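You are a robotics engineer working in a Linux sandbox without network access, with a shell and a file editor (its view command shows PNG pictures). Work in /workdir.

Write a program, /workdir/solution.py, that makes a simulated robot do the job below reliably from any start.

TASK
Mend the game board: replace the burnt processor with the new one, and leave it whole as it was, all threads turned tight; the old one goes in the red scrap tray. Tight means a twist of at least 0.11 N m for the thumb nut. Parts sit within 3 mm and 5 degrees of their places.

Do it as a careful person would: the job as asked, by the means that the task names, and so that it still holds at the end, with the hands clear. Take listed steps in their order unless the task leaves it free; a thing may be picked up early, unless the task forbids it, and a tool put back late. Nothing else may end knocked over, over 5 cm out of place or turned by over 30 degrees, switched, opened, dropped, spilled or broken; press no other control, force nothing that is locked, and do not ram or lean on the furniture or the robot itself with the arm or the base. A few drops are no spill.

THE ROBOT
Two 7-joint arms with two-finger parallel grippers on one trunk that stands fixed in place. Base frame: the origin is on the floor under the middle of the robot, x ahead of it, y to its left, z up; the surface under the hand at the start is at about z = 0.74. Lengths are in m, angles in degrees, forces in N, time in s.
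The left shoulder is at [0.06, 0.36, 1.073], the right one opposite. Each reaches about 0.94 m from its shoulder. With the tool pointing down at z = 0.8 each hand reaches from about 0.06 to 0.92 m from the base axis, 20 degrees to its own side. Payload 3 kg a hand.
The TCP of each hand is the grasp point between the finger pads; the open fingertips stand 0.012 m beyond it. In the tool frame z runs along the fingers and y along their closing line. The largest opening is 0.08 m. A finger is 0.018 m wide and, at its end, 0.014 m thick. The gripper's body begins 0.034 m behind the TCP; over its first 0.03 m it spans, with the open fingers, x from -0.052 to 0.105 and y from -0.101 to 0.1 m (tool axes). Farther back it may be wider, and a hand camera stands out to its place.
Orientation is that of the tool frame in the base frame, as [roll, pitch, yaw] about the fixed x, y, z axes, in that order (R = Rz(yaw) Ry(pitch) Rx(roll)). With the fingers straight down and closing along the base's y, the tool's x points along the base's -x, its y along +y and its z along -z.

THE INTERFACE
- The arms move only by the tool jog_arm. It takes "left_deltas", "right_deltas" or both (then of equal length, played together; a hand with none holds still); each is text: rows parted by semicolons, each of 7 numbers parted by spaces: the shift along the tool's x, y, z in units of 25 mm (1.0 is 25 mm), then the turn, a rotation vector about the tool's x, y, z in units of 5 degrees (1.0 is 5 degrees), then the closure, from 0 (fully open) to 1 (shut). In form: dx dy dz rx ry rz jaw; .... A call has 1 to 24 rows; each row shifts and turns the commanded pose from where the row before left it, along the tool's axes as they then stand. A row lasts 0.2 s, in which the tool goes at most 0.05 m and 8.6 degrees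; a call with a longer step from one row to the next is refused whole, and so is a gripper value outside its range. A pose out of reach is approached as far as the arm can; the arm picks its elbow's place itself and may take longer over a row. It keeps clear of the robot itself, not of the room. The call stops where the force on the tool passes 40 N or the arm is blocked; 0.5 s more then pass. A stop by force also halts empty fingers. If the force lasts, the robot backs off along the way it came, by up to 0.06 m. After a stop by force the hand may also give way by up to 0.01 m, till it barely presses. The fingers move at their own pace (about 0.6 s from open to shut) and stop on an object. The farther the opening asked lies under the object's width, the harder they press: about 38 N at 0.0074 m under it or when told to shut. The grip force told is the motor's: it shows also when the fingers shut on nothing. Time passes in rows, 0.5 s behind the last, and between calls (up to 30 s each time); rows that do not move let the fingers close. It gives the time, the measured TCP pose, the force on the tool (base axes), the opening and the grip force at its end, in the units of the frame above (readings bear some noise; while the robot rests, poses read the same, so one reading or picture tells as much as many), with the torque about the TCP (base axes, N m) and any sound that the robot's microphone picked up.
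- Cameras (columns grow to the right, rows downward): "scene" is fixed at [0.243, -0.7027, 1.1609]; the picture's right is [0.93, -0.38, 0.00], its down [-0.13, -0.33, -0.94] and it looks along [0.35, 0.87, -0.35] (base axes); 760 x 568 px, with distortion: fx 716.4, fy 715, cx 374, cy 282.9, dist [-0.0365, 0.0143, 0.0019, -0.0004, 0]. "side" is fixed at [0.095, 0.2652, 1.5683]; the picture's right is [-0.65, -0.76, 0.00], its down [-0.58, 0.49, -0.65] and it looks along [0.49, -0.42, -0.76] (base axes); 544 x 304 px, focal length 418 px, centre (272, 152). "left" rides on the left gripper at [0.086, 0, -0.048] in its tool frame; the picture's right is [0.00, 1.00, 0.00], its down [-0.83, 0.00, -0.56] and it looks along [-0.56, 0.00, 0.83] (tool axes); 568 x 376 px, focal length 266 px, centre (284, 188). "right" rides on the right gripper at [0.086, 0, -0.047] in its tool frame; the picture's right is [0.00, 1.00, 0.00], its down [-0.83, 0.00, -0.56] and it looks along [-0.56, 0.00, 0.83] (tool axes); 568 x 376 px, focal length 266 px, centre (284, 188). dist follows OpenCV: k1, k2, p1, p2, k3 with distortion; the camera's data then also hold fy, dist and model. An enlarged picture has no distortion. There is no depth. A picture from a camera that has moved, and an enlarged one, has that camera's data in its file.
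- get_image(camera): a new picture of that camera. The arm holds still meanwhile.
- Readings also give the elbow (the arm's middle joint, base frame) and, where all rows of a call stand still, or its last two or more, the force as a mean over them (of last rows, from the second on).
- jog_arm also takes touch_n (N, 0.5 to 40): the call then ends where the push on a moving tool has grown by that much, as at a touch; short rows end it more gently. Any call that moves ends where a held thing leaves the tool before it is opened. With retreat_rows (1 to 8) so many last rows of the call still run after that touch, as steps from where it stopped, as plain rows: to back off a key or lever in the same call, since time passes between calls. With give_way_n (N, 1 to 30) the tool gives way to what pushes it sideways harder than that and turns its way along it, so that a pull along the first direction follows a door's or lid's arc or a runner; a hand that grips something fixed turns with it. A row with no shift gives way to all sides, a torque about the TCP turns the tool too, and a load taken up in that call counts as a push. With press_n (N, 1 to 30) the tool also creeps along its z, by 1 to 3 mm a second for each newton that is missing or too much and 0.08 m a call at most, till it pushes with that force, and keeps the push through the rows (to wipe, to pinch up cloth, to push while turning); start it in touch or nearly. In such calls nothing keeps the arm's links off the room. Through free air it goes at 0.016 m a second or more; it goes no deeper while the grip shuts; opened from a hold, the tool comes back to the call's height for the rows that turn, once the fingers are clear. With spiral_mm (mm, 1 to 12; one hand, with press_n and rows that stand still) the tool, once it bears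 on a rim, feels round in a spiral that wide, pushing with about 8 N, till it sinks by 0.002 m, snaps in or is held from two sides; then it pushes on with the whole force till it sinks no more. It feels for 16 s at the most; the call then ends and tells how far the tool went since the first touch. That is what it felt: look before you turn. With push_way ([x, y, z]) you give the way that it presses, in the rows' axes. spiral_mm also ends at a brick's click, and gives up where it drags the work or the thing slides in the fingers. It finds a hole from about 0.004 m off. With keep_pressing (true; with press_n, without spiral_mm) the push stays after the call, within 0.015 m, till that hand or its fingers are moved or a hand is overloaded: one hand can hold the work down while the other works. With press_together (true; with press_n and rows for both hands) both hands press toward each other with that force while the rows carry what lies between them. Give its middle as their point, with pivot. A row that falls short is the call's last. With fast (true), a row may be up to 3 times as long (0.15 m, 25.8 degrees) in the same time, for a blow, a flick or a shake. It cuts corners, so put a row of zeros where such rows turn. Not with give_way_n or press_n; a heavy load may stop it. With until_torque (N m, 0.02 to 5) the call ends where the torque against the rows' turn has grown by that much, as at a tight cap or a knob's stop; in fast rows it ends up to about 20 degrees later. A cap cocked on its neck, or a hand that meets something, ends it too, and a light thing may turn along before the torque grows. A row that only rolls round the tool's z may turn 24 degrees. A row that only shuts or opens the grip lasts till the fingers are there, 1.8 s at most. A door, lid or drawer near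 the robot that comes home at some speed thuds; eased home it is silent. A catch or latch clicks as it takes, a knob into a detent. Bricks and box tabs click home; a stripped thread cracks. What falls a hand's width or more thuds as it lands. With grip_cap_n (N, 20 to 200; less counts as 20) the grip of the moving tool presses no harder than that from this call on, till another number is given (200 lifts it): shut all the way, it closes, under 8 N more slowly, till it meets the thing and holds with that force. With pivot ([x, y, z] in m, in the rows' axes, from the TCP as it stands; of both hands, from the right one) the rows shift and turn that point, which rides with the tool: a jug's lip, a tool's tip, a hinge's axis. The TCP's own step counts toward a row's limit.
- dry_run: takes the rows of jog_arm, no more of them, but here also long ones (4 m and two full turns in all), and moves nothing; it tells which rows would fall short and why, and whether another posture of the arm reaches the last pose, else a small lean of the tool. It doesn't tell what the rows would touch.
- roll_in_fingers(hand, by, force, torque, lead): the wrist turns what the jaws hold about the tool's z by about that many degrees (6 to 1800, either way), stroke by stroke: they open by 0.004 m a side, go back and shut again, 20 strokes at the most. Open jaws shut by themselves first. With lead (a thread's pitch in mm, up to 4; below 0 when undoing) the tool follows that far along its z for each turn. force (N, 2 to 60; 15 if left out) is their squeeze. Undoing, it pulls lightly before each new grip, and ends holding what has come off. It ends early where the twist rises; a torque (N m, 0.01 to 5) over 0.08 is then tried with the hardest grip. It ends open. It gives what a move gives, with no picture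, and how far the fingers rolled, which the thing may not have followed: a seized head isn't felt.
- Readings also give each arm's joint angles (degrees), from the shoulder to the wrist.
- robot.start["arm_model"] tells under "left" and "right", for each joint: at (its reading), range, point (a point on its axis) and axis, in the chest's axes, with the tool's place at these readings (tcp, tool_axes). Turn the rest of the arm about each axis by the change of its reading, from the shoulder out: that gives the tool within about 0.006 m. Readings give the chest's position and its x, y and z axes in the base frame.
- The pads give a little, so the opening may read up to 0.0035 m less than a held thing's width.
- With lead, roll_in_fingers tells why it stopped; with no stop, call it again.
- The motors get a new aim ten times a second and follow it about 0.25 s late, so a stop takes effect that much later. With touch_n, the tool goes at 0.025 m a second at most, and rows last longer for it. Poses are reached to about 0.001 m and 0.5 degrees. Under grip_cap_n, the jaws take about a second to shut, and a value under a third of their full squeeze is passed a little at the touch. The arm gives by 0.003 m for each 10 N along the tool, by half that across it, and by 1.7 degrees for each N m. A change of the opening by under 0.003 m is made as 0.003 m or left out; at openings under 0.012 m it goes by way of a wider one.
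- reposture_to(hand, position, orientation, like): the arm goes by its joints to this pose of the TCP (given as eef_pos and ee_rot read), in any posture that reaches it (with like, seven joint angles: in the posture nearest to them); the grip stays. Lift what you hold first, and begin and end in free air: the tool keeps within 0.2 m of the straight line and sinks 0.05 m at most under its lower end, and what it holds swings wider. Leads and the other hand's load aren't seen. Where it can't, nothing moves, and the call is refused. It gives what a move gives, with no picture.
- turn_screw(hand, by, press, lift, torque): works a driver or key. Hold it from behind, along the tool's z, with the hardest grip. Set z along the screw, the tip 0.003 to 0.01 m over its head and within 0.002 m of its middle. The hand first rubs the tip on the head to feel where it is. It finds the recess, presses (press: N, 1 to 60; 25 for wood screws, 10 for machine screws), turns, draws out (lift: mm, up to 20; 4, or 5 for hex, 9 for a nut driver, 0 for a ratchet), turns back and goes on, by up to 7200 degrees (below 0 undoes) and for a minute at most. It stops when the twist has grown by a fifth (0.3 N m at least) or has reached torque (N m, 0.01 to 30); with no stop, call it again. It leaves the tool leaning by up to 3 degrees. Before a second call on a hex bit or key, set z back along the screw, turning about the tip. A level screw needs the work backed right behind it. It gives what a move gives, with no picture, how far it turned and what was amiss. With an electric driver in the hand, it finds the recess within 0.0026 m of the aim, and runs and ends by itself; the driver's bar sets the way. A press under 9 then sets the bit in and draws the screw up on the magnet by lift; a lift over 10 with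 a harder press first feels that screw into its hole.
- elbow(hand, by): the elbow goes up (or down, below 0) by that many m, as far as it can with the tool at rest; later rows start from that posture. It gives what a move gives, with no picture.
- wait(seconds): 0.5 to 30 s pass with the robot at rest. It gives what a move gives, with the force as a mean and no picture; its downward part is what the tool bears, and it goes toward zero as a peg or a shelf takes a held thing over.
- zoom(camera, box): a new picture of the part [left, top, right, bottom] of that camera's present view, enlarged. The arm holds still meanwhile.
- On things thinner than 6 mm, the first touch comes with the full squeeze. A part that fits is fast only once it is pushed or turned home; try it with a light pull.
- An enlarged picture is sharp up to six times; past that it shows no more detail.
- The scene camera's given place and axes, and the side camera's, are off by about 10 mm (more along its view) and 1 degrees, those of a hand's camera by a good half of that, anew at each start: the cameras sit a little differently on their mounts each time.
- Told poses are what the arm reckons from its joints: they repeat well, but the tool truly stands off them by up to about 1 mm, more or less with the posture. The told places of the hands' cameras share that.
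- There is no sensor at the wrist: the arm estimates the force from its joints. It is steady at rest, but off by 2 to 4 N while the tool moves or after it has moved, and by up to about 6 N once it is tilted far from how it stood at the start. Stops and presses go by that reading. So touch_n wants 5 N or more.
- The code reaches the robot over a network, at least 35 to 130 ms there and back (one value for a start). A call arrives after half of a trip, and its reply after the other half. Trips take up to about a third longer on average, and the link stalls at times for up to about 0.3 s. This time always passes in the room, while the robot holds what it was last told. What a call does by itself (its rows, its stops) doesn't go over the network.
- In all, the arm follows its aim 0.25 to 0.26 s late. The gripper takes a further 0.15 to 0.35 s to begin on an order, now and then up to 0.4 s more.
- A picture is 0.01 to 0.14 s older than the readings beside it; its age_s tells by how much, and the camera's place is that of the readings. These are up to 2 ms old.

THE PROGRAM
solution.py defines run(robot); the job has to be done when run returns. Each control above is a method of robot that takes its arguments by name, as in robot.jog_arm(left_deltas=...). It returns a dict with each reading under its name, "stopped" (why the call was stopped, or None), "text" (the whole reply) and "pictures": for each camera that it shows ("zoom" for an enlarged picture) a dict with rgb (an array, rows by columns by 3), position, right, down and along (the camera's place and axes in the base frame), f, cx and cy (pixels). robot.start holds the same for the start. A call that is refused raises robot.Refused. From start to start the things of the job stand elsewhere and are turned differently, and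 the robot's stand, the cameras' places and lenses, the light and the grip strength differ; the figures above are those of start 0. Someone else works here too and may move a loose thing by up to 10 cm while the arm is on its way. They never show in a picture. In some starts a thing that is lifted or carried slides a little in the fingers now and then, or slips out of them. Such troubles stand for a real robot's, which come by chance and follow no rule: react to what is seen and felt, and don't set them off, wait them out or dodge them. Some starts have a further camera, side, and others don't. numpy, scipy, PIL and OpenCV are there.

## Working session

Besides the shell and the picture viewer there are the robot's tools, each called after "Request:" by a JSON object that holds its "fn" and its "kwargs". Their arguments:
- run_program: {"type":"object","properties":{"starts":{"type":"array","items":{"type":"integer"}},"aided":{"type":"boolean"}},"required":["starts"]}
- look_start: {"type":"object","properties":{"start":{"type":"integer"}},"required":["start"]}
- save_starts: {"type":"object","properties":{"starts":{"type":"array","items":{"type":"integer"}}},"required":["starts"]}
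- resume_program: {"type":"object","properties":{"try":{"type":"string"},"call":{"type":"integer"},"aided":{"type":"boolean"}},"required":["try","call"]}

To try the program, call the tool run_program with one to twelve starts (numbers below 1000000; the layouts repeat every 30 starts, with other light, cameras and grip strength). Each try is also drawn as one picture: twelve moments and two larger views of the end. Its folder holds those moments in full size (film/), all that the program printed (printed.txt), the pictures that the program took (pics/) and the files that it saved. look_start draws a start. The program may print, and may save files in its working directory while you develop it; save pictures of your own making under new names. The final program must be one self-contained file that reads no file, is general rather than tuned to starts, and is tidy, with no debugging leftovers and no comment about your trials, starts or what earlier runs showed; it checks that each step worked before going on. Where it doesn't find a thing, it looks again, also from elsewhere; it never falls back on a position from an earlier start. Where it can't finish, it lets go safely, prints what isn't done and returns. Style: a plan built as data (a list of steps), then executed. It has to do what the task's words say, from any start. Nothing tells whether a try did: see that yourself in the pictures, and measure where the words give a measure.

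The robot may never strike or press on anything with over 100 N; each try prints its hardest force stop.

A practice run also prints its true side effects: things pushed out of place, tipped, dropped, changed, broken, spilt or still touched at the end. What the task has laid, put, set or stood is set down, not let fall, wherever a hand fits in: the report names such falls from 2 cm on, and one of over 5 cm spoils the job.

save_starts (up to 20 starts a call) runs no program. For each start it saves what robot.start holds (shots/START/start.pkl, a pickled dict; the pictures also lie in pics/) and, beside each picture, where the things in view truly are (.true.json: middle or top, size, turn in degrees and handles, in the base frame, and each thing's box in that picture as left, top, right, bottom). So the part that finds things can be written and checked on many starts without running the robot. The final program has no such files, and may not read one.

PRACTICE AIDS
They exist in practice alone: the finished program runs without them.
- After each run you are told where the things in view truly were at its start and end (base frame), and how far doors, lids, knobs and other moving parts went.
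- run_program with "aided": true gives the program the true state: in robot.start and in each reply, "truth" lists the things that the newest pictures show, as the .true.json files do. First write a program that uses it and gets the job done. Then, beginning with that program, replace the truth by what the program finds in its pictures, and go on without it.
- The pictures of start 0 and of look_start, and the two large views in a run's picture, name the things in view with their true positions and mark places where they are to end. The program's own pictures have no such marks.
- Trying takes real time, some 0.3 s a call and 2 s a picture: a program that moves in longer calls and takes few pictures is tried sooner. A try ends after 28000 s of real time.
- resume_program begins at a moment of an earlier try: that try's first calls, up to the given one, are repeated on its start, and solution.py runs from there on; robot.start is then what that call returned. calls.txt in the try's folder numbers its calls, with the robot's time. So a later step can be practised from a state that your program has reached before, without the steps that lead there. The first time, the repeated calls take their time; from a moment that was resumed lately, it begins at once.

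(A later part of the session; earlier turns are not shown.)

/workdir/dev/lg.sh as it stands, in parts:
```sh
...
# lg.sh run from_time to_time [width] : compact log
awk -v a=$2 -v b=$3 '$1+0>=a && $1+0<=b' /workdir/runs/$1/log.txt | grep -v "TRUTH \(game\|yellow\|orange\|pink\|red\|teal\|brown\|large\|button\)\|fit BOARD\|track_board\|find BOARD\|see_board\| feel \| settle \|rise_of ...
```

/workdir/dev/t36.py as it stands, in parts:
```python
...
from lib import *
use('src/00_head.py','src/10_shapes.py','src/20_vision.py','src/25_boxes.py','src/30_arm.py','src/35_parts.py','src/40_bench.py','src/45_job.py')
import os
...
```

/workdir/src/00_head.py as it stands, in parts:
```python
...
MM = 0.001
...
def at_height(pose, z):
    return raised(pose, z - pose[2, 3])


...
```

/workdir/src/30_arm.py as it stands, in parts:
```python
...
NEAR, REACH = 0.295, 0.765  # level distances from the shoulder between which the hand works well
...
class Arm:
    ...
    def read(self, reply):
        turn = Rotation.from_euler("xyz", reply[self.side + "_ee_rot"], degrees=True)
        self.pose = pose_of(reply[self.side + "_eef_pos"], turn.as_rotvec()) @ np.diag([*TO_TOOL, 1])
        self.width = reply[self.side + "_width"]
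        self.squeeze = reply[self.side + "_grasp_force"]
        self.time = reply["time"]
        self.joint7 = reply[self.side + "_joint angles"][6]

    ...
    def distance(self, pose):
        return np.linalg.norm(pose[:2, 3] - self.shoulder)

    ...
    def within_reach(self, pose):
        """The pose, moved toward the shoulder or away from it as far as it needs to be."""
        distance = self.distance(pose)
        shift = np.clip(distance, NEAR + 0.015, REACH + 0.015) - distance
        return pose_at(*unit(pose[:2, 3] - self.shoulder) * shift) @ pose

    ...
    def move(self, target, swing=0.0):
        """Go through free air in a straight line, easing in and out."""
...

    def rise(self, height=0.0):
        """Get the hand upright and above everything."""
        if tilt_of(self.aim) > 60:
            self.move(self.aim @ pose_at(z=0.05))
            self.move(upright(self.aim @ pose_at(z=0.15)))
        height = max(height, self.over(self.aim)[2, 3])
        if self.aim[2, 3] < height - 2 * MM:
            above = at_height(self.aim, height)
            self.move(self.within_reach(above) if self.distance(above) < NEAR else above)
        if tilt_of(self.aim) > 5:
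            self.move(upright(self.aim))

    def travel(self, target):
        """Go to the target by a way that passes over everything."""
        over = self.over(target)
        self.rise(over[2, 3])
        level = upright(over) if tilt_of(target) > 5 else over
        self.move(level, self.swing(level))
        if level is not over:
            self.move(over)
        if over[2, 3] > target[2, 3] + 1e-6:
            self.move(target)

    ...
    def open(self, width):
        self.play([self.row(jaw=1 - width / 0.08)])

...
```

```bash
cd /workdir; python3 - <<'EOF'
def sub(p,a,b,n=1):
    s=open(p).read(); assert s.count(a)==n,(p,a,s.count(a)); open(p,'w').write(s.replace(a,b))
A='src/30_arm.py'
sub(A,'def rise(self, height=0.0):','def rise(self):')
sub(A,'''        height = max(height, self.over(self.aim)[2, 3])
        if self.aim[2, 3] < height - 2 * MM:
            above = at_height(self.aim, height)
            self.move(self.within_reach(above) if self.distance(above) < NEAR else above)
''','''        over = self.over(self.aim)
        if over[2, 3] > self.aim[2, 3] + 2 * MM:
            self.move(over)
''')
sub(A,'''        over = self.over(target)
        self.rise(over[2, 3])
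''','''        self.rise()
        over = self.over(target)
''')
EOF
grep -n "rise(" src/*.py; grep -n " bring \| screw_on " runs/027_start182/log.txt | grep -v "!!" | sed 's/   */ /g' | sed -n 7,16p | cut -c1-70; awk '$1+0>=440 && $1+0<=700' runs/027_start182/log.txt | grep "TRUTH \(new\|heat\|cool\|fan\)\|located\|STOP\| hold \|settled" | sed 's/   */ /g; s/the commanded pose.*//' | cut -c1-150 | head -60
```

```text
src/30_arm.py:153:    def rise(self):
src/30_arm.py:166:        self.rise()
src/45_job.py:117:        arm.rise()
src/45_job.py:148:        arm.rise()
852: 414.9 250 bring new processor seat
948: 458.0 287 bring heat sink seat
1031: 493.0 316 bring fan seat
1055: 504.9 322 bring fan seat
1076: 506.8 326 bring fan seat
1097: 508.6 330 bring fan seat
1187: 550.5 363 bring fan guard seat
1293: 589.1 392 screw_on first nut
1294: 589.1 392 bring first nut seat
1568: 743.9 480 screw_on second nut
 440.1 269 hold (-0.0 0.0 -15.4 y0.0 t0.0)
 446.5 273 TRUTH new processor1 [507, 129, 823] yaw 34 tilt 1
 446.5 274 hold (0.7 -0.4 -15.1 y0.2 t0.0) [0. 0. 0.003]
 451.3 279 settled [-0.12 0.08 -0.29] yaw -0.02 tilt 0.20
 453.2 280 . jog_ r n6 {'touch_n': 6} -> [505.6, 130.0, 773.3] w28.0 g26 F[-0.5, 0.8, 1.8] M0.33 j7 16 STOP stopped in row 6 (right hand): the force o
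 458.0 286 TRUTH new processor1 [506, 130, 761] yaw 34 tilt 0
 458.0 287 located <new processor seat> (506.1 129.9 757.4 y33.7 t0.0)
 462.2 291 located <heat sink mat> (317.4 289.8 740.0 y33.7 t0.0)
 472.4 298 settled [ 0.46 -0.02 0.35] yaw 0.11 tilt 0.36
 475.7 300 hold (-0.4 0.0 -19.2 y0.0 t0.0)
 480.9 304 TRUTH heat sink1 [507, 130, 829] yaw 34 tilt 0
 480.9 305 hold (-0.2 0.1 -18.8 y-0.0 t0.0) [ 0. 0. -0.001]
 483.6 308 settled [-0.25 -0.04 0.58] yaw -0.23 tilt 0.45
 493.0 315 TRUTH heat sink1 [507, 129, 775] yaw 34 tilt 0
 493.0 316 located <heat sink seat> (506.4 129.4 765.3 y33.8 t0.0)
 504.9 322 located <fan mat> (325.2 117.3 739.9 y34.7 t0.0)
 506.8 326 located <fan mat> (325.1 117.6 739.9 y34.7 t0.0)
 508.6 330 located <fan mat> (325.1 117.6 739.9 y34.7 t0.0)
 521.5 337 located <fan mat> (325.2 117.1 740.4 y34.2 t0.0)
 529.6 341 settled [ 0.11 -0.25 0.28] yaw 0.16 tilt 0.32
 532.9 343 hold (0.0 0.0 -16.3 y0.0 t0.0)
 537.4 347 TRUTH cooling fan1 [506, 130, 826] yaw 34 tilt 0
 537.4 348 hold (0.1 0.0 -16.1 y-0.2 t0.0) [ 0. 0. -0.003]
 543.0 355 settled [ 0.05 0.33 -0.68] yaw -0.06 tilt 0.14
 550.5 362 TRUTH cooling fan1 [507, 129, 792] yaw 34 tilt 0
 550.5 363 located <fan seat> (506.0 129.2 785.2 y33.8 t0.0)
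 563.2 369 located <fan guard mat> (415.2 -12.4 739.7 y34.5 t0.0)
 572.0 374 settled [ 0.08 -0.06 -0.54] yaw 0.36 tilt 0.14
 575.3 376 hold (-0.1 0.0 -13.5 y0.0 t0.0)
 579.6 380 TRUTH fan guard1 [507, 131, 822] yaw 34 tilt 1
 579.6 381 hold (0.4 0.0 -13.0 y-0.3 t0.0) [ 0. 0. -0.006]
 582.2 384 settled [-0.28 -0.16 -0.43] yaw 0.05 tilt 0.10
 589.1 391 TRUTH fan guard1 [507, 130, 803] yaw 34 tilt 0
 589.1 392 located <fan guard seat> (505.8 129.2 799.7 y34.5 t0.0)
 592.2 396 located <first nut mat> (365.0 48.9 739.9 y34.3 t0.0)
 601.4 402 settled [ 0.13 -0.05 0.45] yaw 0.10 tilt 0.10
 604.7 404 hold (-0.2 0.0 -16.5 y60.0 t0.0)
 608.6 409 hold (0.4 -0.1 -16.2 y0.0 t0.0) [0. 0. 0.]
 612.8 414 settled [-0.21 -0.18 -0.03] yaw 0.36 tilt 0.20
 623.0 421 located <first nut seat> (477.8 134.1 809.4 y34.3 t0.0)
 628.1 426 settled [ 0.17 -0.22 0.29] yaw 0.10 tilt 0.10
 658.3 434 TRUTH fan guard1 [506, 130, 803] yaw 34 tilt 0
 658.3 435 located <first nut seat> (477.7 134.2 807.3 y34.3 t0.0)
 666.5 444 settled [ 0.03 -0.15 0.36] yaw 0.29 tilt 0.10
 695.2 452 TRUTH heat sink1 [506, 129, 775] yaw 34 tilt 1
 695.2 452 TRUTH cooling fan1 [506, 129, 792] yaw 34 tilt 1
 695.2 452 TRUTH fan guard1 [506, 129, 803] yaw 34 tilt 1
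 695.2 453 located <first nut seat> (477.5 133.8 805.2 y34.3 t0.0)
```

```bash
cd /workdir; ls; wc -l src/*
```

```text
__pycache__
build.sh
dev
pics
runs
shots
solution.py
src
start0
summ.py
   91 src/00_head.py
  191 src/10_shapes.py
  303 src/20_vision.py
   53 src/25_boxes.py
  230 src/30_arm.py
  117 src/35_parts.py
  318 src/40_bench.py
  343 src/45_job.py
   61 src/50_plan.py
 1707 total
```

```bash
cd /workdir; cat src/45_job.py src/50_plan.py
```

```text
# --------------------------------------------------------------------------
# The job
# --------------------------------------------------------------------------

STROKE = 11 * ROLL_ROW
TIGHT_NM = 0.15
SLIDES = ((0, 0), (-3, 0), (3, 0), (0, -3), (-3, -3), (3, -3), (0, -6))     # of a part in the fingers, in mm
MEETING = np.array([0.45, 0.0, 0.98])   # where one hand passes a part to the other


class Job(Bench):
    def bring(self, name, place):
        """Get a part to its seat, the mat or the scrap tray, and see that it is there."""
        part = self.parts[name]
        if part.place == "spares" and part.pose is None:
            part.pose = self.tray("spares")
        for _ in range(8):
            arm = self.ready(self.arm_to_bring(part, place))
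            self.locate(arm, part)
            if part.place == place:
                return part.tried.clear()
            if part.shape is NUT and part.place == "seat":
                self.unscrew(arm, part)
            else:
                self.pick(arm, part, place)
            if not self.suits(arm, part, part.hold, place):
                upside_down = part.shape is not NUT and tilt_of(part.hold) > 177
                self.park(self.turn_over(arm, part) if upside_down else arm, part)
                continue
            part.tried.clear()
            if place == "scrap":
                return self.throw_out(arm, part)
            self.mount(arm, part)
        raise Trouble("the %s doesn't get there" % name)

    def goal(self, part, place):
        return self.tray("scrap") if place == "scrap" else self.board @ part.seat

    def arm_to_bring(self, part, place):
        start = self.board @ part.seat if part.place == "seat" else part.pose
        arm = self.arm_for(start) if place == "mat" else self.arm_for(start, self.goal(part, place))
        if part.place == place and self.active.strain(start) < REACH:
            return self.active
        return arm if arm.strain(start) < REACH else self.arm_for(start)

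    def suits(self, arm, part, hold, place):
        """Whether this arm can bring the part there with this hold, without laying it down in between."""
        goal = self.goal(part, place)
        if place == "mat" or arm.strain(goal) > REACH and arm is not self.arm_for(goal):
            return False
        return place == "scrap" or (part.held_plainly(hold)
                                    and (part.shape is NUT or arm.can_face(goal @ np.linalg.inv(hold))))

    # ---- taking

    def choose(self, arm, part, options):
        """The best of the (cost, hand pose, opening) options, with the room round the hand counted in."""
        standing = np.concatenate([self.standing(part), BENCH_BOX, self.leaflet_foot(options[0][1]) @ LEAFLET_BOX])
        queue = [(option[0], False, number) for number, option in enumerate(options)]
        heapq.heapify(queue)
        while queue:
            cost, counted, number = heapq.heappop(queue)
            _, hand, opening = options[number]
            if counted and arm.reaches(hand):
                return hand, opening
            if not counted:
                way = [hand, hand @ pose_at(z=0.015), hand @ pose_at(z=0.03), raised(hand, 0.015), raised(hand, 0.04)]
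                moving = np.concatenate([pose @ hand_boxes(part.width, opening) for pose in way])
                heapq.heappush(queue, (cost + crowding(moving, standing), True, number))
        raise Trouble("the hand can't get at the %s" % part.name)

    def plan_grasp(self, arm, part, place):
        if part.place == "seat":
            grasp = at_height(part.pose, TABLE_Z + part.seat[2, 3] + part.grip + part.nudge)
            return grasp if arm.can_face(grasp) else grasp @ pose_at(yaw=180), part.opening
        options = []
        for cost, hand, opening in part.grasps():
            hold = between(hand, part.pose)
            cost += tilt_of(hand) / 60 + abs(arm.wrist_for(hand) - 20) / 1000
            cost += 0 if self.suits(arm, part, hold, place) else 1 + part.effort(hold)
            cost += sum(3 * math.exp(-np.linalg.norm(twist_of(between(hand, tried)) / slack(6, 6, 30, 30)))
                        for tried in part.tried)
            options.append((cost, hand, opening))
        return self.choose(arm, part, options)

    def pick(self, arm, part, place):
        """Grip a part that is free, and lift it clear."""
        if arm.strain(part.pose) > REACH + 0.02 and arm is not self.arm_for(part.pose):
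            raise Trouble("the %s is out of this arm's reach" % part.name)
        grasp, opening = self.plan_grasp(arm, part, place)
        part.tried.append(grasp)
        way, near = grasp[:3, 2], grasp @ pose_at(z=0.03)
        arm.jaw = 1 - opening / 0.08
        arm.travel(arm.over(near))
        depth = way @ grasp[:3, 3]
        if tilt_of(grasp) < 1 or not arm.feel((near[2, 3], 5 * MM)):
            arm.feel((depth + 4 * MM, 5 * MM), (depth, 2 * MM), way=way)
        if way @ arm.pose[:3, 3] > depth + 2.5 * MM:
            raise Trouble("the hand can't get down to the %s" % part.name)
        arm.settle(grasp)
        arm.shut()
        if not arm.holds(part):
            part.nudge = np.clip(part.nudge + math.copysign(0.7 * MM, arm.width - part.width), -1.5 * MM, 1.5 * MM)
            raise Trouble("the grip missed the %s" % part.name)
        self.lift(arm, part, pose_at(*between(arm.pose, grasp)[:3, 3] * (1, 0, 1)) @ between(grasp, part.pose))

    def lift(self, arm, part, hold):
        start, came_from = arm.pose[2, 3], part.place
        arm.take_load(part, hold)
        if came_from not in FLOORS and arm.feel((start + 6 * MM, 2 * MM), (arm.over(arm.aim)[2, 3], 5 * MM), touch=9):
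            arm.feel((start, 2 * MM))
            on_stud = part.shape is NUT and apart(arm.pose @ hold, self.board @ part.seat) < 3 * MM
            arm.unload("seat" if on_stud else "loose")
            raise Trouble("the %s doesn't come free" % part.name)
        arm.rise()

    def turn_over(self, giver, part):
        """Pass a part that is held upside down to the other hand, which takes it from the other side."""
        taker = next(arm for arm in self.arms if arm is not giver)
        self.active, taker.jaw = None, 1 - (part.opening + 6 * MM) / 0.08
        facing = {}
        for arm, yaw in ((giver, -90 * giver.sign), (taker, 0)):
            arm.travel(pose_at(*MEETING + (0, 0.2 * arm.sign, 0), yaw))
            facing[arm] = pose_of(MEETING, (-math.pi / 2 * arm.sign, 0, 0)) @ pose_at(yaw=yaw)
        giver.move(facing[giver] @ pose_at(z=0.03))
        grasp = facing[taker].copy()
        grasp[:3, 3] = part.shape.middle(giver.pose @ part.hold) + grasp[:3, 2] * (part.grip - part.shape.height / 2)
        taker.move(grasp @ pose_at(z=0.06))
        depth = grasp[:3, 2] @ grasp[:3, 3]
        if taker.feel((depth, 4 * MM), way=grasp[:3, 2]):
            raise Trouble("the hands can't meet round the %s" % part.name)
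        taker.settle(grasp)
        taker.shut()
        if not taker.holds(part):
            raise Trouble("the grip missed the %s" % part.name)
        giver.unload("loose")
        taker.take_load(part, pose_at(0, 0, -part.grip, 90 * round(yaw_of(between(taker.pose, part.pose)) / 90)))
        giver.open(part.opening + 6 * MM)
        return self.use(taker)

    # ---- putting

    def release(self, arm, part, place):
        arm.unload(place)
        arm.open(part.opening)
        arm.rise()

    def set_down(self, arm, part, spot, place, lean=0.0):
        """Lower the part in the hand until it stands on the spot, and let go."""
        options = []
        for turn in range(-180, 180, 30):
            hand = spot @ pose_at(yaw=turn - yaw_of(part.hold)) @ pitched(lean)
            options.append((abs(turn) / 180, at_height(hand, FLOORS[place] + arm.hang(hand)), part.opening))
        hand, _ = self.choose(arm, part, options)
        arm.travel(raised(hand, 0.02))
        arm.feel((hand[2, 3] + 8 * MM, 4 * MM), (hand[2, 3], 2 * MM))
        self.release(arm, part, place if tilt_of(arm.pose @ part.hold) < 8 else "loose")

    def park(self, arm, part):
        lean, _ = part.way_down(part.hold)
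        lean = lean if abs(lean) > 3 else 0.0
        self.set_down(arm, part, self.free_spot(part, 0.12 if abs(lean) > 10 else 0.07), "mat", lean)

    def see_scrap_tray(self, arm):
        for _ in range(3):
            tray = self.trays["scrap"]
            arm.travel(arm.within_reach(pose_at(*tray[:2, 3], CLEAR_Z + 0.02)))
            if not self.spot_tray(arm.look(), "scrap", tray[:2, 3], 0.13):
                del self.trays["scrap"]
                break
            if apart(tray, self.trays["scrap"]) < 10 * MM:
                return self.trays["scrap"]
        raise Trouble("the scrap tray isn't where it was seen")

    def throw_out(self, arm, part):
        self.set_down(arm, part, self.see_scrap_tray(arm), "scrap")
        self.locate(arm, part)
        part.place = "loose"
        x, y, z = apply(np.linalg.inv(self.see_scrap_tray(arm)), part.shape.middle(part.pose))
        if max(abs(x), abs(y)) > 0.04 or z > 0.025:
            raise Trouble("the %s isn't in the scrap tray" % part.name)
        part.place = "scrap"

    def check_hold(self, arm, view, part):
        """Measure how the part sits in the fingers."""
        expected = arm.pose @ part.hold
        close = arm.zoom(view, apply(expected, part.shape.points))
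        pose, share = fit(part.shape, expected, [close], slack(0.6, 0.4, 0.4, 1), (1.2, 0.8, 0.5, 0.4))
        if share < 0.78:
            slides = [arm.pose @ pose_at(x * MM, 0, z * MM) @ part.hold for x, z in SLIDES]
            slid, better = max((fit(part.shape, slide, [close], slack(4, 4, 8, 2), (4, 3, 2, 1.4, 1, 0.7, 0.5, 0.4))
                                for slide in slides), key=lambda found: found[1])
            if better > max(0.6, share + 0.15):
                pose, share = slid, better
        hold = between(arm.pose, pose)
        if share < 0.45 or tilt_of(hold) > 3 or part.shape is NUT and math.hypot(*hold[:2, 3]) > 1.7 * MM:
            raise Trouble("the %s has shifted in the fingers" % part.name)
        part.hold = pose_at(*hold[:3, 3], 0 if part.shape is NUT else yaw_of(hold))

    def line_up(self, arm, part):
        """Bring the part in the hand just over its place.  Returns the hand's pose for it seated."""
        for attempt in range(5):
            before = self.board @ part.seat
            hover = at_height(before, STUD_TOP + 5 * MM) @ np.linalg.inv(part.hold)
            if part.shape is NUT:
                hover = arm.with_wrist(hover, 30)
            if apart(arm.pose, hover) < 0.01:
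                arm.move(hover, arm.swing(hover))
            else:
                arm.travel(hover)
            view = arm.look()
            if not self.track_board(view, self.board[:2, 3], 0.13) and attempt < 2:
                self.see_board(arm)
            elif apart(before, self.board @ part.seat) < 4 * MM:
                self.check_hold(arm, view, part)
                seat = self.board @ part.seat
                if part.shape is NUT:
                    seat = pose_at(*seat[:3, 3], yaw_of(arm.aim))
                return seat @ np.linalg.inv(part.hold)
        raise Trouble("the board can't be made out")

    def insert(self, arm, part, entry, depth):
        """Lower the part onto its place, which begins entry above the seat, until it is depth above it."""
        for attempt in range(3):
            goal = self.line_up(arm, part)
            seated = goal[2, 3]
            arm.settle(raised(goal, entry + 2.5 * MM))
            arm.feel((seated + max(depth, entry - 4 * MM), 1.2 * MM), (seated + depth + 3 * MM, 4 * MM),
                     (seated + depth - 1.5 * MM, 1.5 * MM))
            if arm.pose[2, 3] > seated + depth + 1.5 * MM and attempt:
                arm.play([arm.row()] * 3, press_n=8, spiral_mm=3)
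            if arm.pose[2, 3] < seated + depth + 1.5 * MM:
                return
            arm.feel((STUD_TOP + 5 * MM - part.hold[2, 3], 3 * MM), touch=12)
        raise Trouble("the %s doesn't go into its place" % part.name)

    def mount(self, arm, part):
        entry = 4.5 * MM if part.shape is PROCESSOR else STUD_TOP - TABLE_Z - part.seat[2, 3]
        self.insert(arm, part, entry, THREAD if part.shape is NUT else 0.0)
        if part.shape is not NUT:
            return self.release(arm, part, "seat")
        arm.unload("seat")
        room = arm.wrist_for(arm.aim) - WRIST[0] if arm.sign > 0 else WRIST[1] - arm.wrist_for(arm.aim)
        self.stroke(arm, part, -min(room, STROKE), back=0)

    # ---- threads

    def rise_of(self, nut):
        """How far a nut stood above its seat when it was last seen on its stud."""
        if nut.place != "seat":
            raise Trouble("the %s isn't on its thread" % nut.name)
        return between(self.board @ nut.seat, nut.pose)[2, 3]

    def straddle(self, arm, nut, rise, way):
        """Put the open fingers round a nut, the wrist wound up for strokes that way (1 undoes)."""
        place = raised(self.board @ nut.seat, nut.grip + max(0.0, rise))
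        place = arm.with_wrist(place, 72 if way * arm.sign < 0 else 72 - STROKE)
        arm.jaw = 1 - nut.opening / 0.08
        arm.travel(raised(place, 0.02))
        if arm.feel((place[2, 3], 4 * MM)) and arm.pose[2, 3] > place[2, 3] + 2 * MM:
            raise Trouble("the hand can't get down to the %s" % nut.name)
        arm.settle(place)

    def stroke(self, arm, nut, degrees, back=None):
        """Grip, turn, let go and turn back."""
        wide = 1 - nut.opening / 0.08
        rows = [arm.row(jaw=1.0), *arm.roll_rows(degrees, jaw=1.0), arm.row(jaw=wide)]
        if arm.play(rows + arm.roll_rows(-degrees if back is None else back, jaw=wide), grip_cap_n=GRIP_N):
            raise Trouble("the hand was stopped while turning the %s" % nut.name)

    def unscrew(self, arm, nut):
        """Turn the nut off its stud and lift it clear."""
        for _ in range(5):
            rise = self.rise_of(nut)
            strokes = min(4, round((THREAD - 0.4 * MM - rise) / PITCH * 360 / STROKE))
            self.straddle(arm, nut, rise, 1)
            if strokes < 2:
                break
            for _ in range(strokes):
                self.stroke(arm, nut, STROKE)
            self.locate(arm, nut)
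        else:
            raise Trouble("the %s doesn't turn" % nut.name)
        reply = self.robot.roll_in_fingers(hand=arm.side, by=-900, lead=-PITCH / MM, force=20)
        arm.read(reply)
        arm.aim, arm.jaw, nut.place = arm.pose, 1 - nut.opening / 0.08, "loose"
        if "come off" not in reply["text"]:
            raise Trouble("the %s doesn't come off" % nut.name)
        arm.shut()
        self.lift(arm, nut, pose_at(z=-nut.grip))

    def screw_on(self, name):
        """Set a nut on its stud and turn it until it is tight."""
        nut, before = self.parts[name], math.inf
        self.bring(name, "seat")
        for _ in range(6):
            arm, rise = self.active, self.rise_of(nut)
            turning = 0.5 * MM < rise < before - 0.3 * MM
            if not turning and rise > 2 * MM:
                break
            self.straddle(arm, nut, rise - MM, -1)
            if turning:
                for _ in range(min(4, math.ceil(rise / PITCH * 360 / STROKE))):
                    self.stroke(arm, nut, -STROKE)
            elif self.twist_home(arm, nut):
                return
            before = rise
            self.locate(arm, nut)
        nut.place = "loose"
        raise Trouble("the %s doesn't come tight" % name)

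    def twist_home(self, arm, nut):
        """Turn the nut slowly until it has twice in a row resisted with more than the twist needed."""
        start, resisted = arm.aim, 0
        for _ in range(5):
            arm.shut()
            stopped = arm.play(arm.roll_rows(-160, 8), until_torque=TIGHT_NM)
            resisted = resisted + 1 if stopped and "torque" in stopped else 0
            arm.open(nut.opening)
            if resisted == 2:
                return True
            arm.move(start, arm.swing(start))
        return False

    # ---- leaving off

    def withdraw(self):
        for arm in self.arms:
            if arm.load:
                arm.feel((TABLE_Z, 4 * MM))
                self.release(arm, arm.load, "loose")
            self.rest(arm)

    def recover(self):
        """Get to a safe state: the hands up, and nothing in them."""
        for arm in sorted(self.arms, key=lambda arm: arm.load is not None):
            if arm.load is None and arm.jaw == 1:
                arm.open(min(0.08, arm.width + 0.012))
            arm.feel((arm.over(arm.pose)[2, 3], 4 * MM), touch=15)
            if arm.load:
                self.park(self.use(arm), arm.load)


# --------------------------------------------------------------------------
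# The plan
# --------------------------------------------------------------------------

PLAN = [
    ("find the board", Job.find_board),
    ("find room on the mat", Job.map_mat),
    ("take off the first nut", Job.bring, "first nut", "mat"),
    ("take off the second nut", Job.bring, "second nut", "mat"),
    ("take off the fan guard", Job.bring, "fan guard", "mat"),
    ("take off the fan", Job.bring, "fan", "mat"),
    ("take off the heat sink", Job.bring, "heat sink", "mat"),
    ("put the burnt processor in the scrap tray", Job.bring, "burnt processor", "scrap"),
    ("put in the new processor", Job.bring, "new processor", "seat"),
    ("put on the heat sink", Job.bring, "heat sink", "seat"),
    ("put on the fan", Job.bring, "fan", "seat"),
    ("put on the fan guard", Job.bring, "fan guard", "seat"),
    ("screw the first nut tight", Job.screw_on, "first nut"),
    ("screw the second nut tight", Job.screw_on, "second nut"),
    ("make sure that the first nut is still tight", Job.screw_on, "first nut"),
    ("take the hands away", Job.withdraw),
]
ATTEMPTS = 10
PATIENCE = 1200     # seconds after which a step is not begun again


def attempt(job, action, *arguments):
    """Run one action.  Tells whether it worked."""
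    try:
        action(job, *arguments)
        return True
    except Exception as trouble:
        print("  trouble:", trouble)
        return False


def carry_out(job, action, *arguments):
    """Try a step until it works, going back to a safe state after each failure."""
    began = job.time
    for arm in job.arms:
        arm.setbacks = 0
    for _ in range(ATTEMPTS):
        if attempt(job, action, *arguments):
            return True
        if job.active:
            job.active.setbacks += 1
        if not any(attempt(job, Job.recover) for _ in range(3)) or job.time > began + PATIENCE:
            break
    return False


def run(robot):
    job = Job(robot)
    for number, (_, action, *arguments) in enumerate(PLAN):
        if not carry_out(job, action, *arguments):
            attempt(job, Job.withdraw)
            print("Not done:", "; ".join(step[0] for step in PLAN[number:]))
            return
    print("The board is mended.")
```

```bash
cd /workdir; cat dev/lg.sh; dev/lg.sh 027_start182 600 1000 260 | head -150
```

```text
#!/bin/sh
# lg.sh run from_time to_time [width] : compact log
awk -v a=$2 -v b=$3 '$1+0>=a && $1+0<=b' /workdir/runs/$1/log.txt | grep -v "TRUTH \(game\|yellow\|orange\|pink\|red\|teal\|brown\|large\|button\)\|fit BOARD\|track_board\|find BOARD\|see_board\| feel \| settle \|rise_of\|   text: " | sed 's/   */  /g; s/the commanded pose.*//; s/{.touch_n.: /{t/; s/{.grip_cap_n.: 28}/cap/; s/jog_ //; s/\[0\.0.*\]$//; s/ M-*0\.[0-9]*//' | cut -c1-${4:-150}
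 600.6  401  . l n1  -> [364.3, 49.2, 756.4] w28.9 g0 F[1.7, 1.4, 0.5] j7 -31 
 600.6  401  POSTURE [110.3, 44.0, -52.9, 139.7, 75.4, 35.0, -31.2]
 601.4  402  . l n1  -> [365.1, 48.9, 756.4] w28.9 g0 F[1.5, 1.7, 0.4] j7 -31 
 601.4  402  POSTURE [110.2, 44.0, -52.9, 139.6, 75.3, 35.1, -31.2]
 601.4  402  settled [ 0.13 -0.05  0.45] yaw 0.10 tilt 0.10
 603.0  403  . l n1 cap -> [365.2, 48.9, 756.4] w16.0 g25 F[1.4, 1.7, 0.6] j7 -31 
 603.0  403  POSTURE [110.1, 44.0, -52.9, 139.6, 75.3, 35.1, -31.2]
 603.0  403  lift left <first nut mat> (-0.2 0.0 -16.5 y60.0 t0.0)
 604.7  404  . l n6  -> [365.6, 48.9, 844.3] w16.0 g25 F[-0.2, 1.5, -1.7] j7 -21 
 604.7  404  POSTURE [126.0, 34.9, -73.0, 144.9, 58.7, 40.0, -20.8]
 604.7  404  hold (-0.2 0.0 -16.5 y60.0 t0.0)
 604.7  404  mount left <first nut hand>
 604.7  404  insert left <first nut hand> 0.0070 0.0040
 604.7  404  line_up left <first nut hand>
 607.1  405  . l n9  -> [478.0, 134.0, 843.8] w16.0 g25 F[0.3, 0.8, -0.6] j7 -11 
 607.1  405  POSTURE [103.5, 41.6, -70.5, 137.2, 61.3, 45.7, -11.1]
 607.8  406  . l n1  -> [478.0, 134.5, 835.5] w16.0 g25 F[0.6, 1.2, -0.8] j7 -12 
 607.8  406  POSTURE [102.6, 42.8, -69.2, 137.0, 63.2, 45.5, -12.1]
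 608.6  407  . l n1  -> [478.0, 134.5, 835.2] w16.0 g25 F[0.7, 0.9, -0.9] j7 -12 
 608.6  407  POSTURE [102.5, 42.8, -69.1, 136.9, 63.2, 45.5, -12.1]
 608.6  408  TRUTH thumb nut1 [479, 135, 825] yaw 38 tilt 0
 608.6  408  spot_board view408 [0.506 0.129] 0.1300
 608.6  408  spot_board => (505.6 129.4 739.5 y34.4 t0.0)
 608.6  408  board (505.6 129.4 739.5 y34.4 t0.0)
 608.6  408  check_hold left view408 <first nut hand>
 608.6  409  fit NUT [view409] (477.8 134.4 818.7 y62.0 t0.2) => (478.4 134.4 819.0 y62.0 t0.2) 0.85
 608.6  409  hold (0.4 -0.1 -16.2 y0.0 t0.0) [0. 0. 0.]
 608.6  409  line_up => (477.4 134.7 821.6 y1.6 t0.0)
 609.7  410  . l n1  -> [476.6, 134.7, 831.5] w16.0 g25 F[0.6, 0.9, -1.2] j7 -12 
 609.7  410  POSTURE [102.2, 42.9, -68.4, 137.1, 63.7, 45.0, -12.4]
 610.5  411  . l n1  -> [477.4, 135.3, 831.3] w16.0 g25 F[0.2, 0.4, -1.1] j7 -12 
 610.5  411  POSTURE [102.0, 42.9, -68.4, 137.0, 63.7, 45.1, -12.5]
 611.2  412  . l n1  -> [478.0, 134.4, 831.4] w16.0 g25 F[0.1, 1.0, -1.6] j7 -12 
 611.2  412  POSTURE [102.0, 43.0, -68.3, 136.8, 63.6, 45.1, -12.4]
 612.0  413  . l n1  -> [477.0, 134.3, 831.3] w16.0 g25 F[0.7, 0.8, -1.4] j7 -12 
 612.0  413  POSTURE [102.1, 42.8, -68.4, 137.0, 63.7, 45.0, -12.4]
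 612.8  414  . l n1  -> [477.2, 134.5, 831.1] w16.0 g25 F[0.7, 1.1, -1.5] j7 -12 
 612.8  414  POSTURE [102.1, 42.9, -68.3, 137.0, 63.7, 45.0, -12.4]
 612.8  414  settled [-0.21 -0.18 -0.03] yaw 0.36 tilt 0.20
 615.1  415  . l n6 {t6} -> [477.3, 134.7, 825.6] w15.2 g25 F[-0.4, 0.6, 3.8] j7 -13 
 615.1  415  POSTURE [101.2, 43.2, -67.1, 136.8, 64.5, 44.5, -12.9]
 615.1  415  stroke left <first nut seat> -221.9769
 618.2  416  . l n12 cap -> [477.7, 134.8, 824.1] w28.2 g0 F[0.4, 0.9, 0.1] j7 -208 
 618.2  416  locate left <first nut seat>
 618.2  416  see_seated left <first nut seat>
 619.2  417  . l n2  -> [477.0, 134.6, 875.3] w28.2 g0 F[0.7, 0.3, -1.5] j7 -199 
 622.2  418  . l n12  -> [505.2, 129.8, 874.8] w28.2 g0 F[1.3, 0.8, -0.8] j7 32 
 622.2  418  POSTURE [95.5, 29.4, -65.9, 134.6, 43.1, 41.0, 32.2]
 623.0  419  . l n1  -> [505.0, 129.6, 874.6] w28.2 g0 F[1.2, 1.0, -0.4] j7 32 
 623.0  419  POSTURE [95.5, 29.4, -65.8, 134.6, 43.1, 40.9, 32.1]
 623.0  420  TRUTH thumb nut1 [479, 135, 815] yaw 165 tilt 0
 623.0  420  spot_board view420 [0.506 0.129] 0.1300
 623.0  420  spot_board => (505.6 128.9 739.7 y34.3 t0.0)
 623.0  420  board (505.6 128.9 739.7 y34.3 t0.0)
 623.0  421  fit NUT [view421] (477.8 134.1 805.7 y34.3 t0.0) => (477.8 134.1 809.1 y34.3 t0.0) 0.91
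 623.0  421  fit NUT [view421] (477.8 134.1 807.7 y34.3 t0.0) => (477.8 134.1 809.4 y34.3 t0.0) 1.00
 623.0  421  fit NUT [view421] (477.8 134.1 809.7 y34.3 t0.0) => (477.8 134.1 809.4 y34.3 t0.0) 1.00
 623.0  421  see_seated => True
 623.0  421  located <first nut seat> (477.8 134.1 809.4 y34.3 t0.0)
 623.0  421  straddle left <first nut seat> 0.0027 -1
 624.3  422  . l n2  -> [477.3, 134.6, 842.8] w28.2 g0 F[2.4, 0.5, 0.0] j7 38 
 624.3  422  POSTURE [96.0, 30.5, -62.6, 138.9, 49.3, 36.6, 37.9]
 625.9  423  . l n5 {t6} -> [477.0, 134.3, 822.7] w28.2 g0 F[1.3, 0.3, -0.2] j7 35 
 625.9  423  POSTURE [92.8, 33.3, -58.5, 138.0, 53.6, 35.6, 35.0]
 626.6  424  . l n1  -> [476.9, 134.3, 822.7] w28.2 g0 F[1.4, 0.5, -0.2] j7 35 
 626.6  424  POSTURE [92.9, 33.3, -58.5, 138.0, 53.6, 35.6, 35.0]
 627.4  425  . l n1  -> [478.5, 133.8, 822.7] w28.2 g0 F[1.0, 0.5, -0.9] j7 35 
 627.4  425  POSTURE [92.6, 33.4, -58.4, 137.7, 53.6, 35.8, 35.0]
 628.1  426  . l n1  -> [478.0, 133.9, 822.7] w28.2 g0 F[1.3, 0.0, -1.0] j7 35 
 628.1  426  POSTURE [92.7, 33.3, -58.5, 137.8, 53.6, 35.7, 35.0]
 628.1  426  settled [ 0.17 -0.22  0.29] yaw 0.10 tilt 0.10
 628.1  426  stroke left <first nut seat> -262.9000
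 635.0  427  . l n24 cap -> [477.7, 134.0, 823.0] w28.2 g0 F[0.2, -0.8, -1.4] j7 35 
 635.0  427  POSTURE [92.8, 33.3, -58.5, 137.9, 53.7, 35.7, 35.2]
 635.0  427  stroke left <first nut seat> -262.9000
 641.8  428  . l n24 cap -> [477.9, 134.8, 822.7] w28.2 g0 F[1.3, 1.7, -1.1] j7 36 
 641.8  428  POSTURE [92.8, 33.3, -58.6, 138.0, 53.8, 35.7, 35.6]
 641.8  428  stroke left <first nut seat> -262.9000
 648.9  429  . l n24 cap -> [477.8, 134.6, 822.8] w28.2 g0 F[1.4, 1.0, -1.0] j7 36 
 648.9  429  POSTURE [92.9, 33.2, -58.5, 138.1, 54.0, 35.3, 35.5]
 648.9  429  stroke left <first nut seat> -262.9000
 655.6  430  . l n24 cap -> [477.8, 134.3, 823.2] w28.2 g0 F[1.0, 2.6, -0.6] j7 36 
 655.6  430  POSTURE [93.0, 33.4, -58.7, 138.0, 53.7, 35.7, 35.5]
 655.6  430  locate left <first nut seat>
 655.6  430  see_seated left <first nut seat>
 656.6  431  . l n2  -> [477.6, 133.8, 874.8] w28.2 g0 F[0.4, 2.0, -1.7] j7 42 
 656.6  431  POSTURE [102.8, 27.3, -70.9, 139.7, 43.3, 39.2, 41.7]
 657.5  432  . l n2  -> [505.5, 129.8, 874.8] w28.2 g0 F[0.7, 0.2, -0.1] j7 33 
 657.5  432  POSTURE [94.7, 28.8, -65.2, 134.5, 41.9, 40.8, 32.7]
 658.3  433  . l n1  -> [505.3, 129.7, 875.1] w28.2 g0 F[0.5, -0.1, 0.0] j7 33 
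 658.3  433  POSTURE [94.8, 28.7, -65.3, 134.6, 42.0, 40.7, 32.8]
 658.3  434  TRUTH fan guard1 [506, 130, 803] yaw 34 tilt 0
 658.3  434  TRUTH thumb nut1 [479, 135, 813] yaw 164 tilt 0
 658.3  434  spot_board view434 [0.506 0.129] 0.1300
 658.3  434  spot_board => (505.5 129.0 739.6 y34.3 t0.0)
 658.3  434  board (505.5 129.0 739.6 y34.3 t0.0)
 658.3  435  fit NUT [view435] (477.7 134.2 805.6 y34.3 t0.0) => (477.7 134.3 807.3 y34.3 t0.0) 0.99
 658.3  435  fit NUT [view435] (477.7 134.2 807.6 y34.3 t0.0) => (477.7 134.3 807.3 y34.3 t0.0) 0.99
 658.3  435  fit NUT [view435] (477.7 134.2 809.6 y34.3 t0.0) => (477.7 134.3 807.3 y34.3 t0.0) 0.99
 658.3  435  see_seated => True
 658.3  435  located <first nut seat> (477.7 134.2 807.3 y34.3 t0.0)
 658.3  435  straddle left <first nut seat> 0.0007 -1
 659.6  436  . l n2  -> [477.6, 134.5, 841.5] w28.2 g0 F[1.9, 0.4, -1.2] j7 38 
 659.6  436  POSTURE [95.8, 30.7, -62.3, 138.9, 49.6, 36.4, 37.9]
 661.2  437  . l n5 {t6} -> [477.1, 134.5, 819.4] w28.2 g0 F[0.3, 0.5, 1.5] j7 35 
 661.2  437  POSTURE [91.5, 33.0, -57.1, 138.0, 53.3, 34.8, 35.3]
 662.0  438  . l n1  -> [477.1, 134.3, 821.1] w28.2 g0 F[0.1, 0.6, 0.6] j7 36 
 662.0  438  POSTURE [91.8, 32.7, -57.4, 138.1, 53.0, 34.9, 35.5]
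 662.7  439  . l n1  -> [477.2, 134.3, 821.1] w28.2 g0 F[0.0, 0.7, 0.8] j7 36 
 662.7  439  POSTURE [91.8, 32.7, -57.4, 138.1, 53.0, 34.9, 35.5]
 663.5  440  . l n1  -> [478.3, 133.9, 820.1] w28.2 g0 F[0.0, 0.3, 0.2] j7 35 
 663.5  440  POSTURE [91.4, 33.0, -57.1, 137.8, 53.2, 35.0, 35.4]
 664.2  441  . l n1  -> [478.2, 133.9, 820.1] w28.2 g0 F[-0.1, 0.4, 0.3] j7 35 
 664.2  441  POSTURE [91.4, 33.0, -57.1, 137.8, 53.2, 35.0, 35.4]
 665.0  442  . l n1  -> [477.9, 135.0, 820.2] w28.2 g0 F[0.2, -0.1, -0.1] j7 35 
 665.0  442  POSTURE [91.5, 32.9, -57.2, 138.0, 53.2, 34.8, 35.3]
 665.7  443  . l n1  -> [476.8, 134.6, 820.1] w28.2 g0 F[0.2, 0.4, -0.1] j7 35 
 665.7  443  POSTURE [91.6, 32.8, -57.2, 138.1, 53.1, 34.8, 35.4]
 666.5  444  . l n1  -> [477.7, 134.1, 820.7] w28.2 g0 F[0.4, 0.8, -0.2] j7 36 
 666.5  444  POSTURE [91.6, 32.8, -57.2, 137.9, 53.0, 34.9, 35.5]
 666.5  444  settled [ 0.03 -0.15  0.36] yaw 0.29 tilt 0.10
 666.5  444  stroke left <first nut seat> -262.9000
 673.0  445  . l n24 cap -> [478.0, 133.9, 820.5] w28.3 g0 F[1.3, 0.8, -1.0] j7 35 
 673.0  445  POSTURE [92.0, 33.2, -57.6, 137.9, 53.9, 35.0, 35.3]
 673.0  445  stroke left <first nut seat> -262.9000
 679.6  446  . l n24 cap -> [478.1, 133.6, 821.2] w28.2 g0 F[1.1, 2.0, -0.7] j7 36 
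 679.6  446  POSTURE [92.2, 33.3, -57.8, 137.9, 53.8, 35.1, 35.5]
 679.6  446  stroke left <first nut seat> -262.9000
 686.1  447  . l n24 cap -> [477.8, 133.9, 821.1] w28.2 g0 F[2.2, 1.0, -0.2] j7 36 
 686.1  447  POSTURE [92.2, 33.2, -57.7, 137.9, 53.5, 35.2, 35.5]
 686.1  447  stroke left <first nut seat> -262.9000
 692.5  448  . l n24 cap -> [478.1, 133.9, 821.1] w28.6 g0 F[1.9, 1.5, 0.4] j7 35 
 692.5  448  POSTURE [92.3, 33.4, -57.9, 137.9, 53.7, 35.3, 35.4]
 692.5  448  locate left <first nut seat>
 692.5  448  see_seated left <first nut seat>
 693.5  449  . l n2  -> [478.1, 134.1, 874.9] w28.6 g0 F[1.8, 0.9, -2.4] j7 42 
 693.5  449  POSTURE [102.6, 26.9, -70.6, 139.7, 42.9, 38.8, 42.0]
 694.4  450  . l n2  -> [504.9, 129.4, 875.2] w28.6 g0 F[-0.1, 1.5, 0.4] j7 33 
 694.4  450  POSTURE [94.7, 28.4, -65.1, 134.7, 41.5, 40.4, 33.1]
 695.2  451  . l n1  -> [505.0, 129.5, 875.1] w28.6 g0 F[0.0, 1.5, 0.3] j7 33 
 695.2  451  POSTURE [94.8, 28.3, -65.1, 134.8, 41.6, 40.3, 33.1]
 695.2  452  TRUTH heat sink1 [506, 129, 775] yaw 34 tilt 1
 695.2  452  TRUTH cooling fan1 [506, 129, 792] yaw 34 tilt 1
 695.2  452  TRUTH fan guard1 [506, 129, 803] yaw 34 tilt 1
 695.2  452  TRUTH thumb nut1 [479, 135, 811] yaw 224 tilt 0
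 695.2  452  spot_board view452 [0.505 0.129] 0.1300
 695.2  452  spot_board => (505.3 128.6 739.5 y34.3 t0.0)
 695.2  452  board (505.3 128.6 739.5 y34.3 t0.0)
 695.2  453  fit NUT [view453] (477.5 133.8 805.5 y34.3 t0.0) => (477.5 133.8 805.2 y34.3 t0.0) 0.98
 695.2  453  fit NUT [view453] (477.5 133.8 807.5 y34.3 t0.0) => (477.5 133.8 805.2 y34.3 t0.0) 0.99
```

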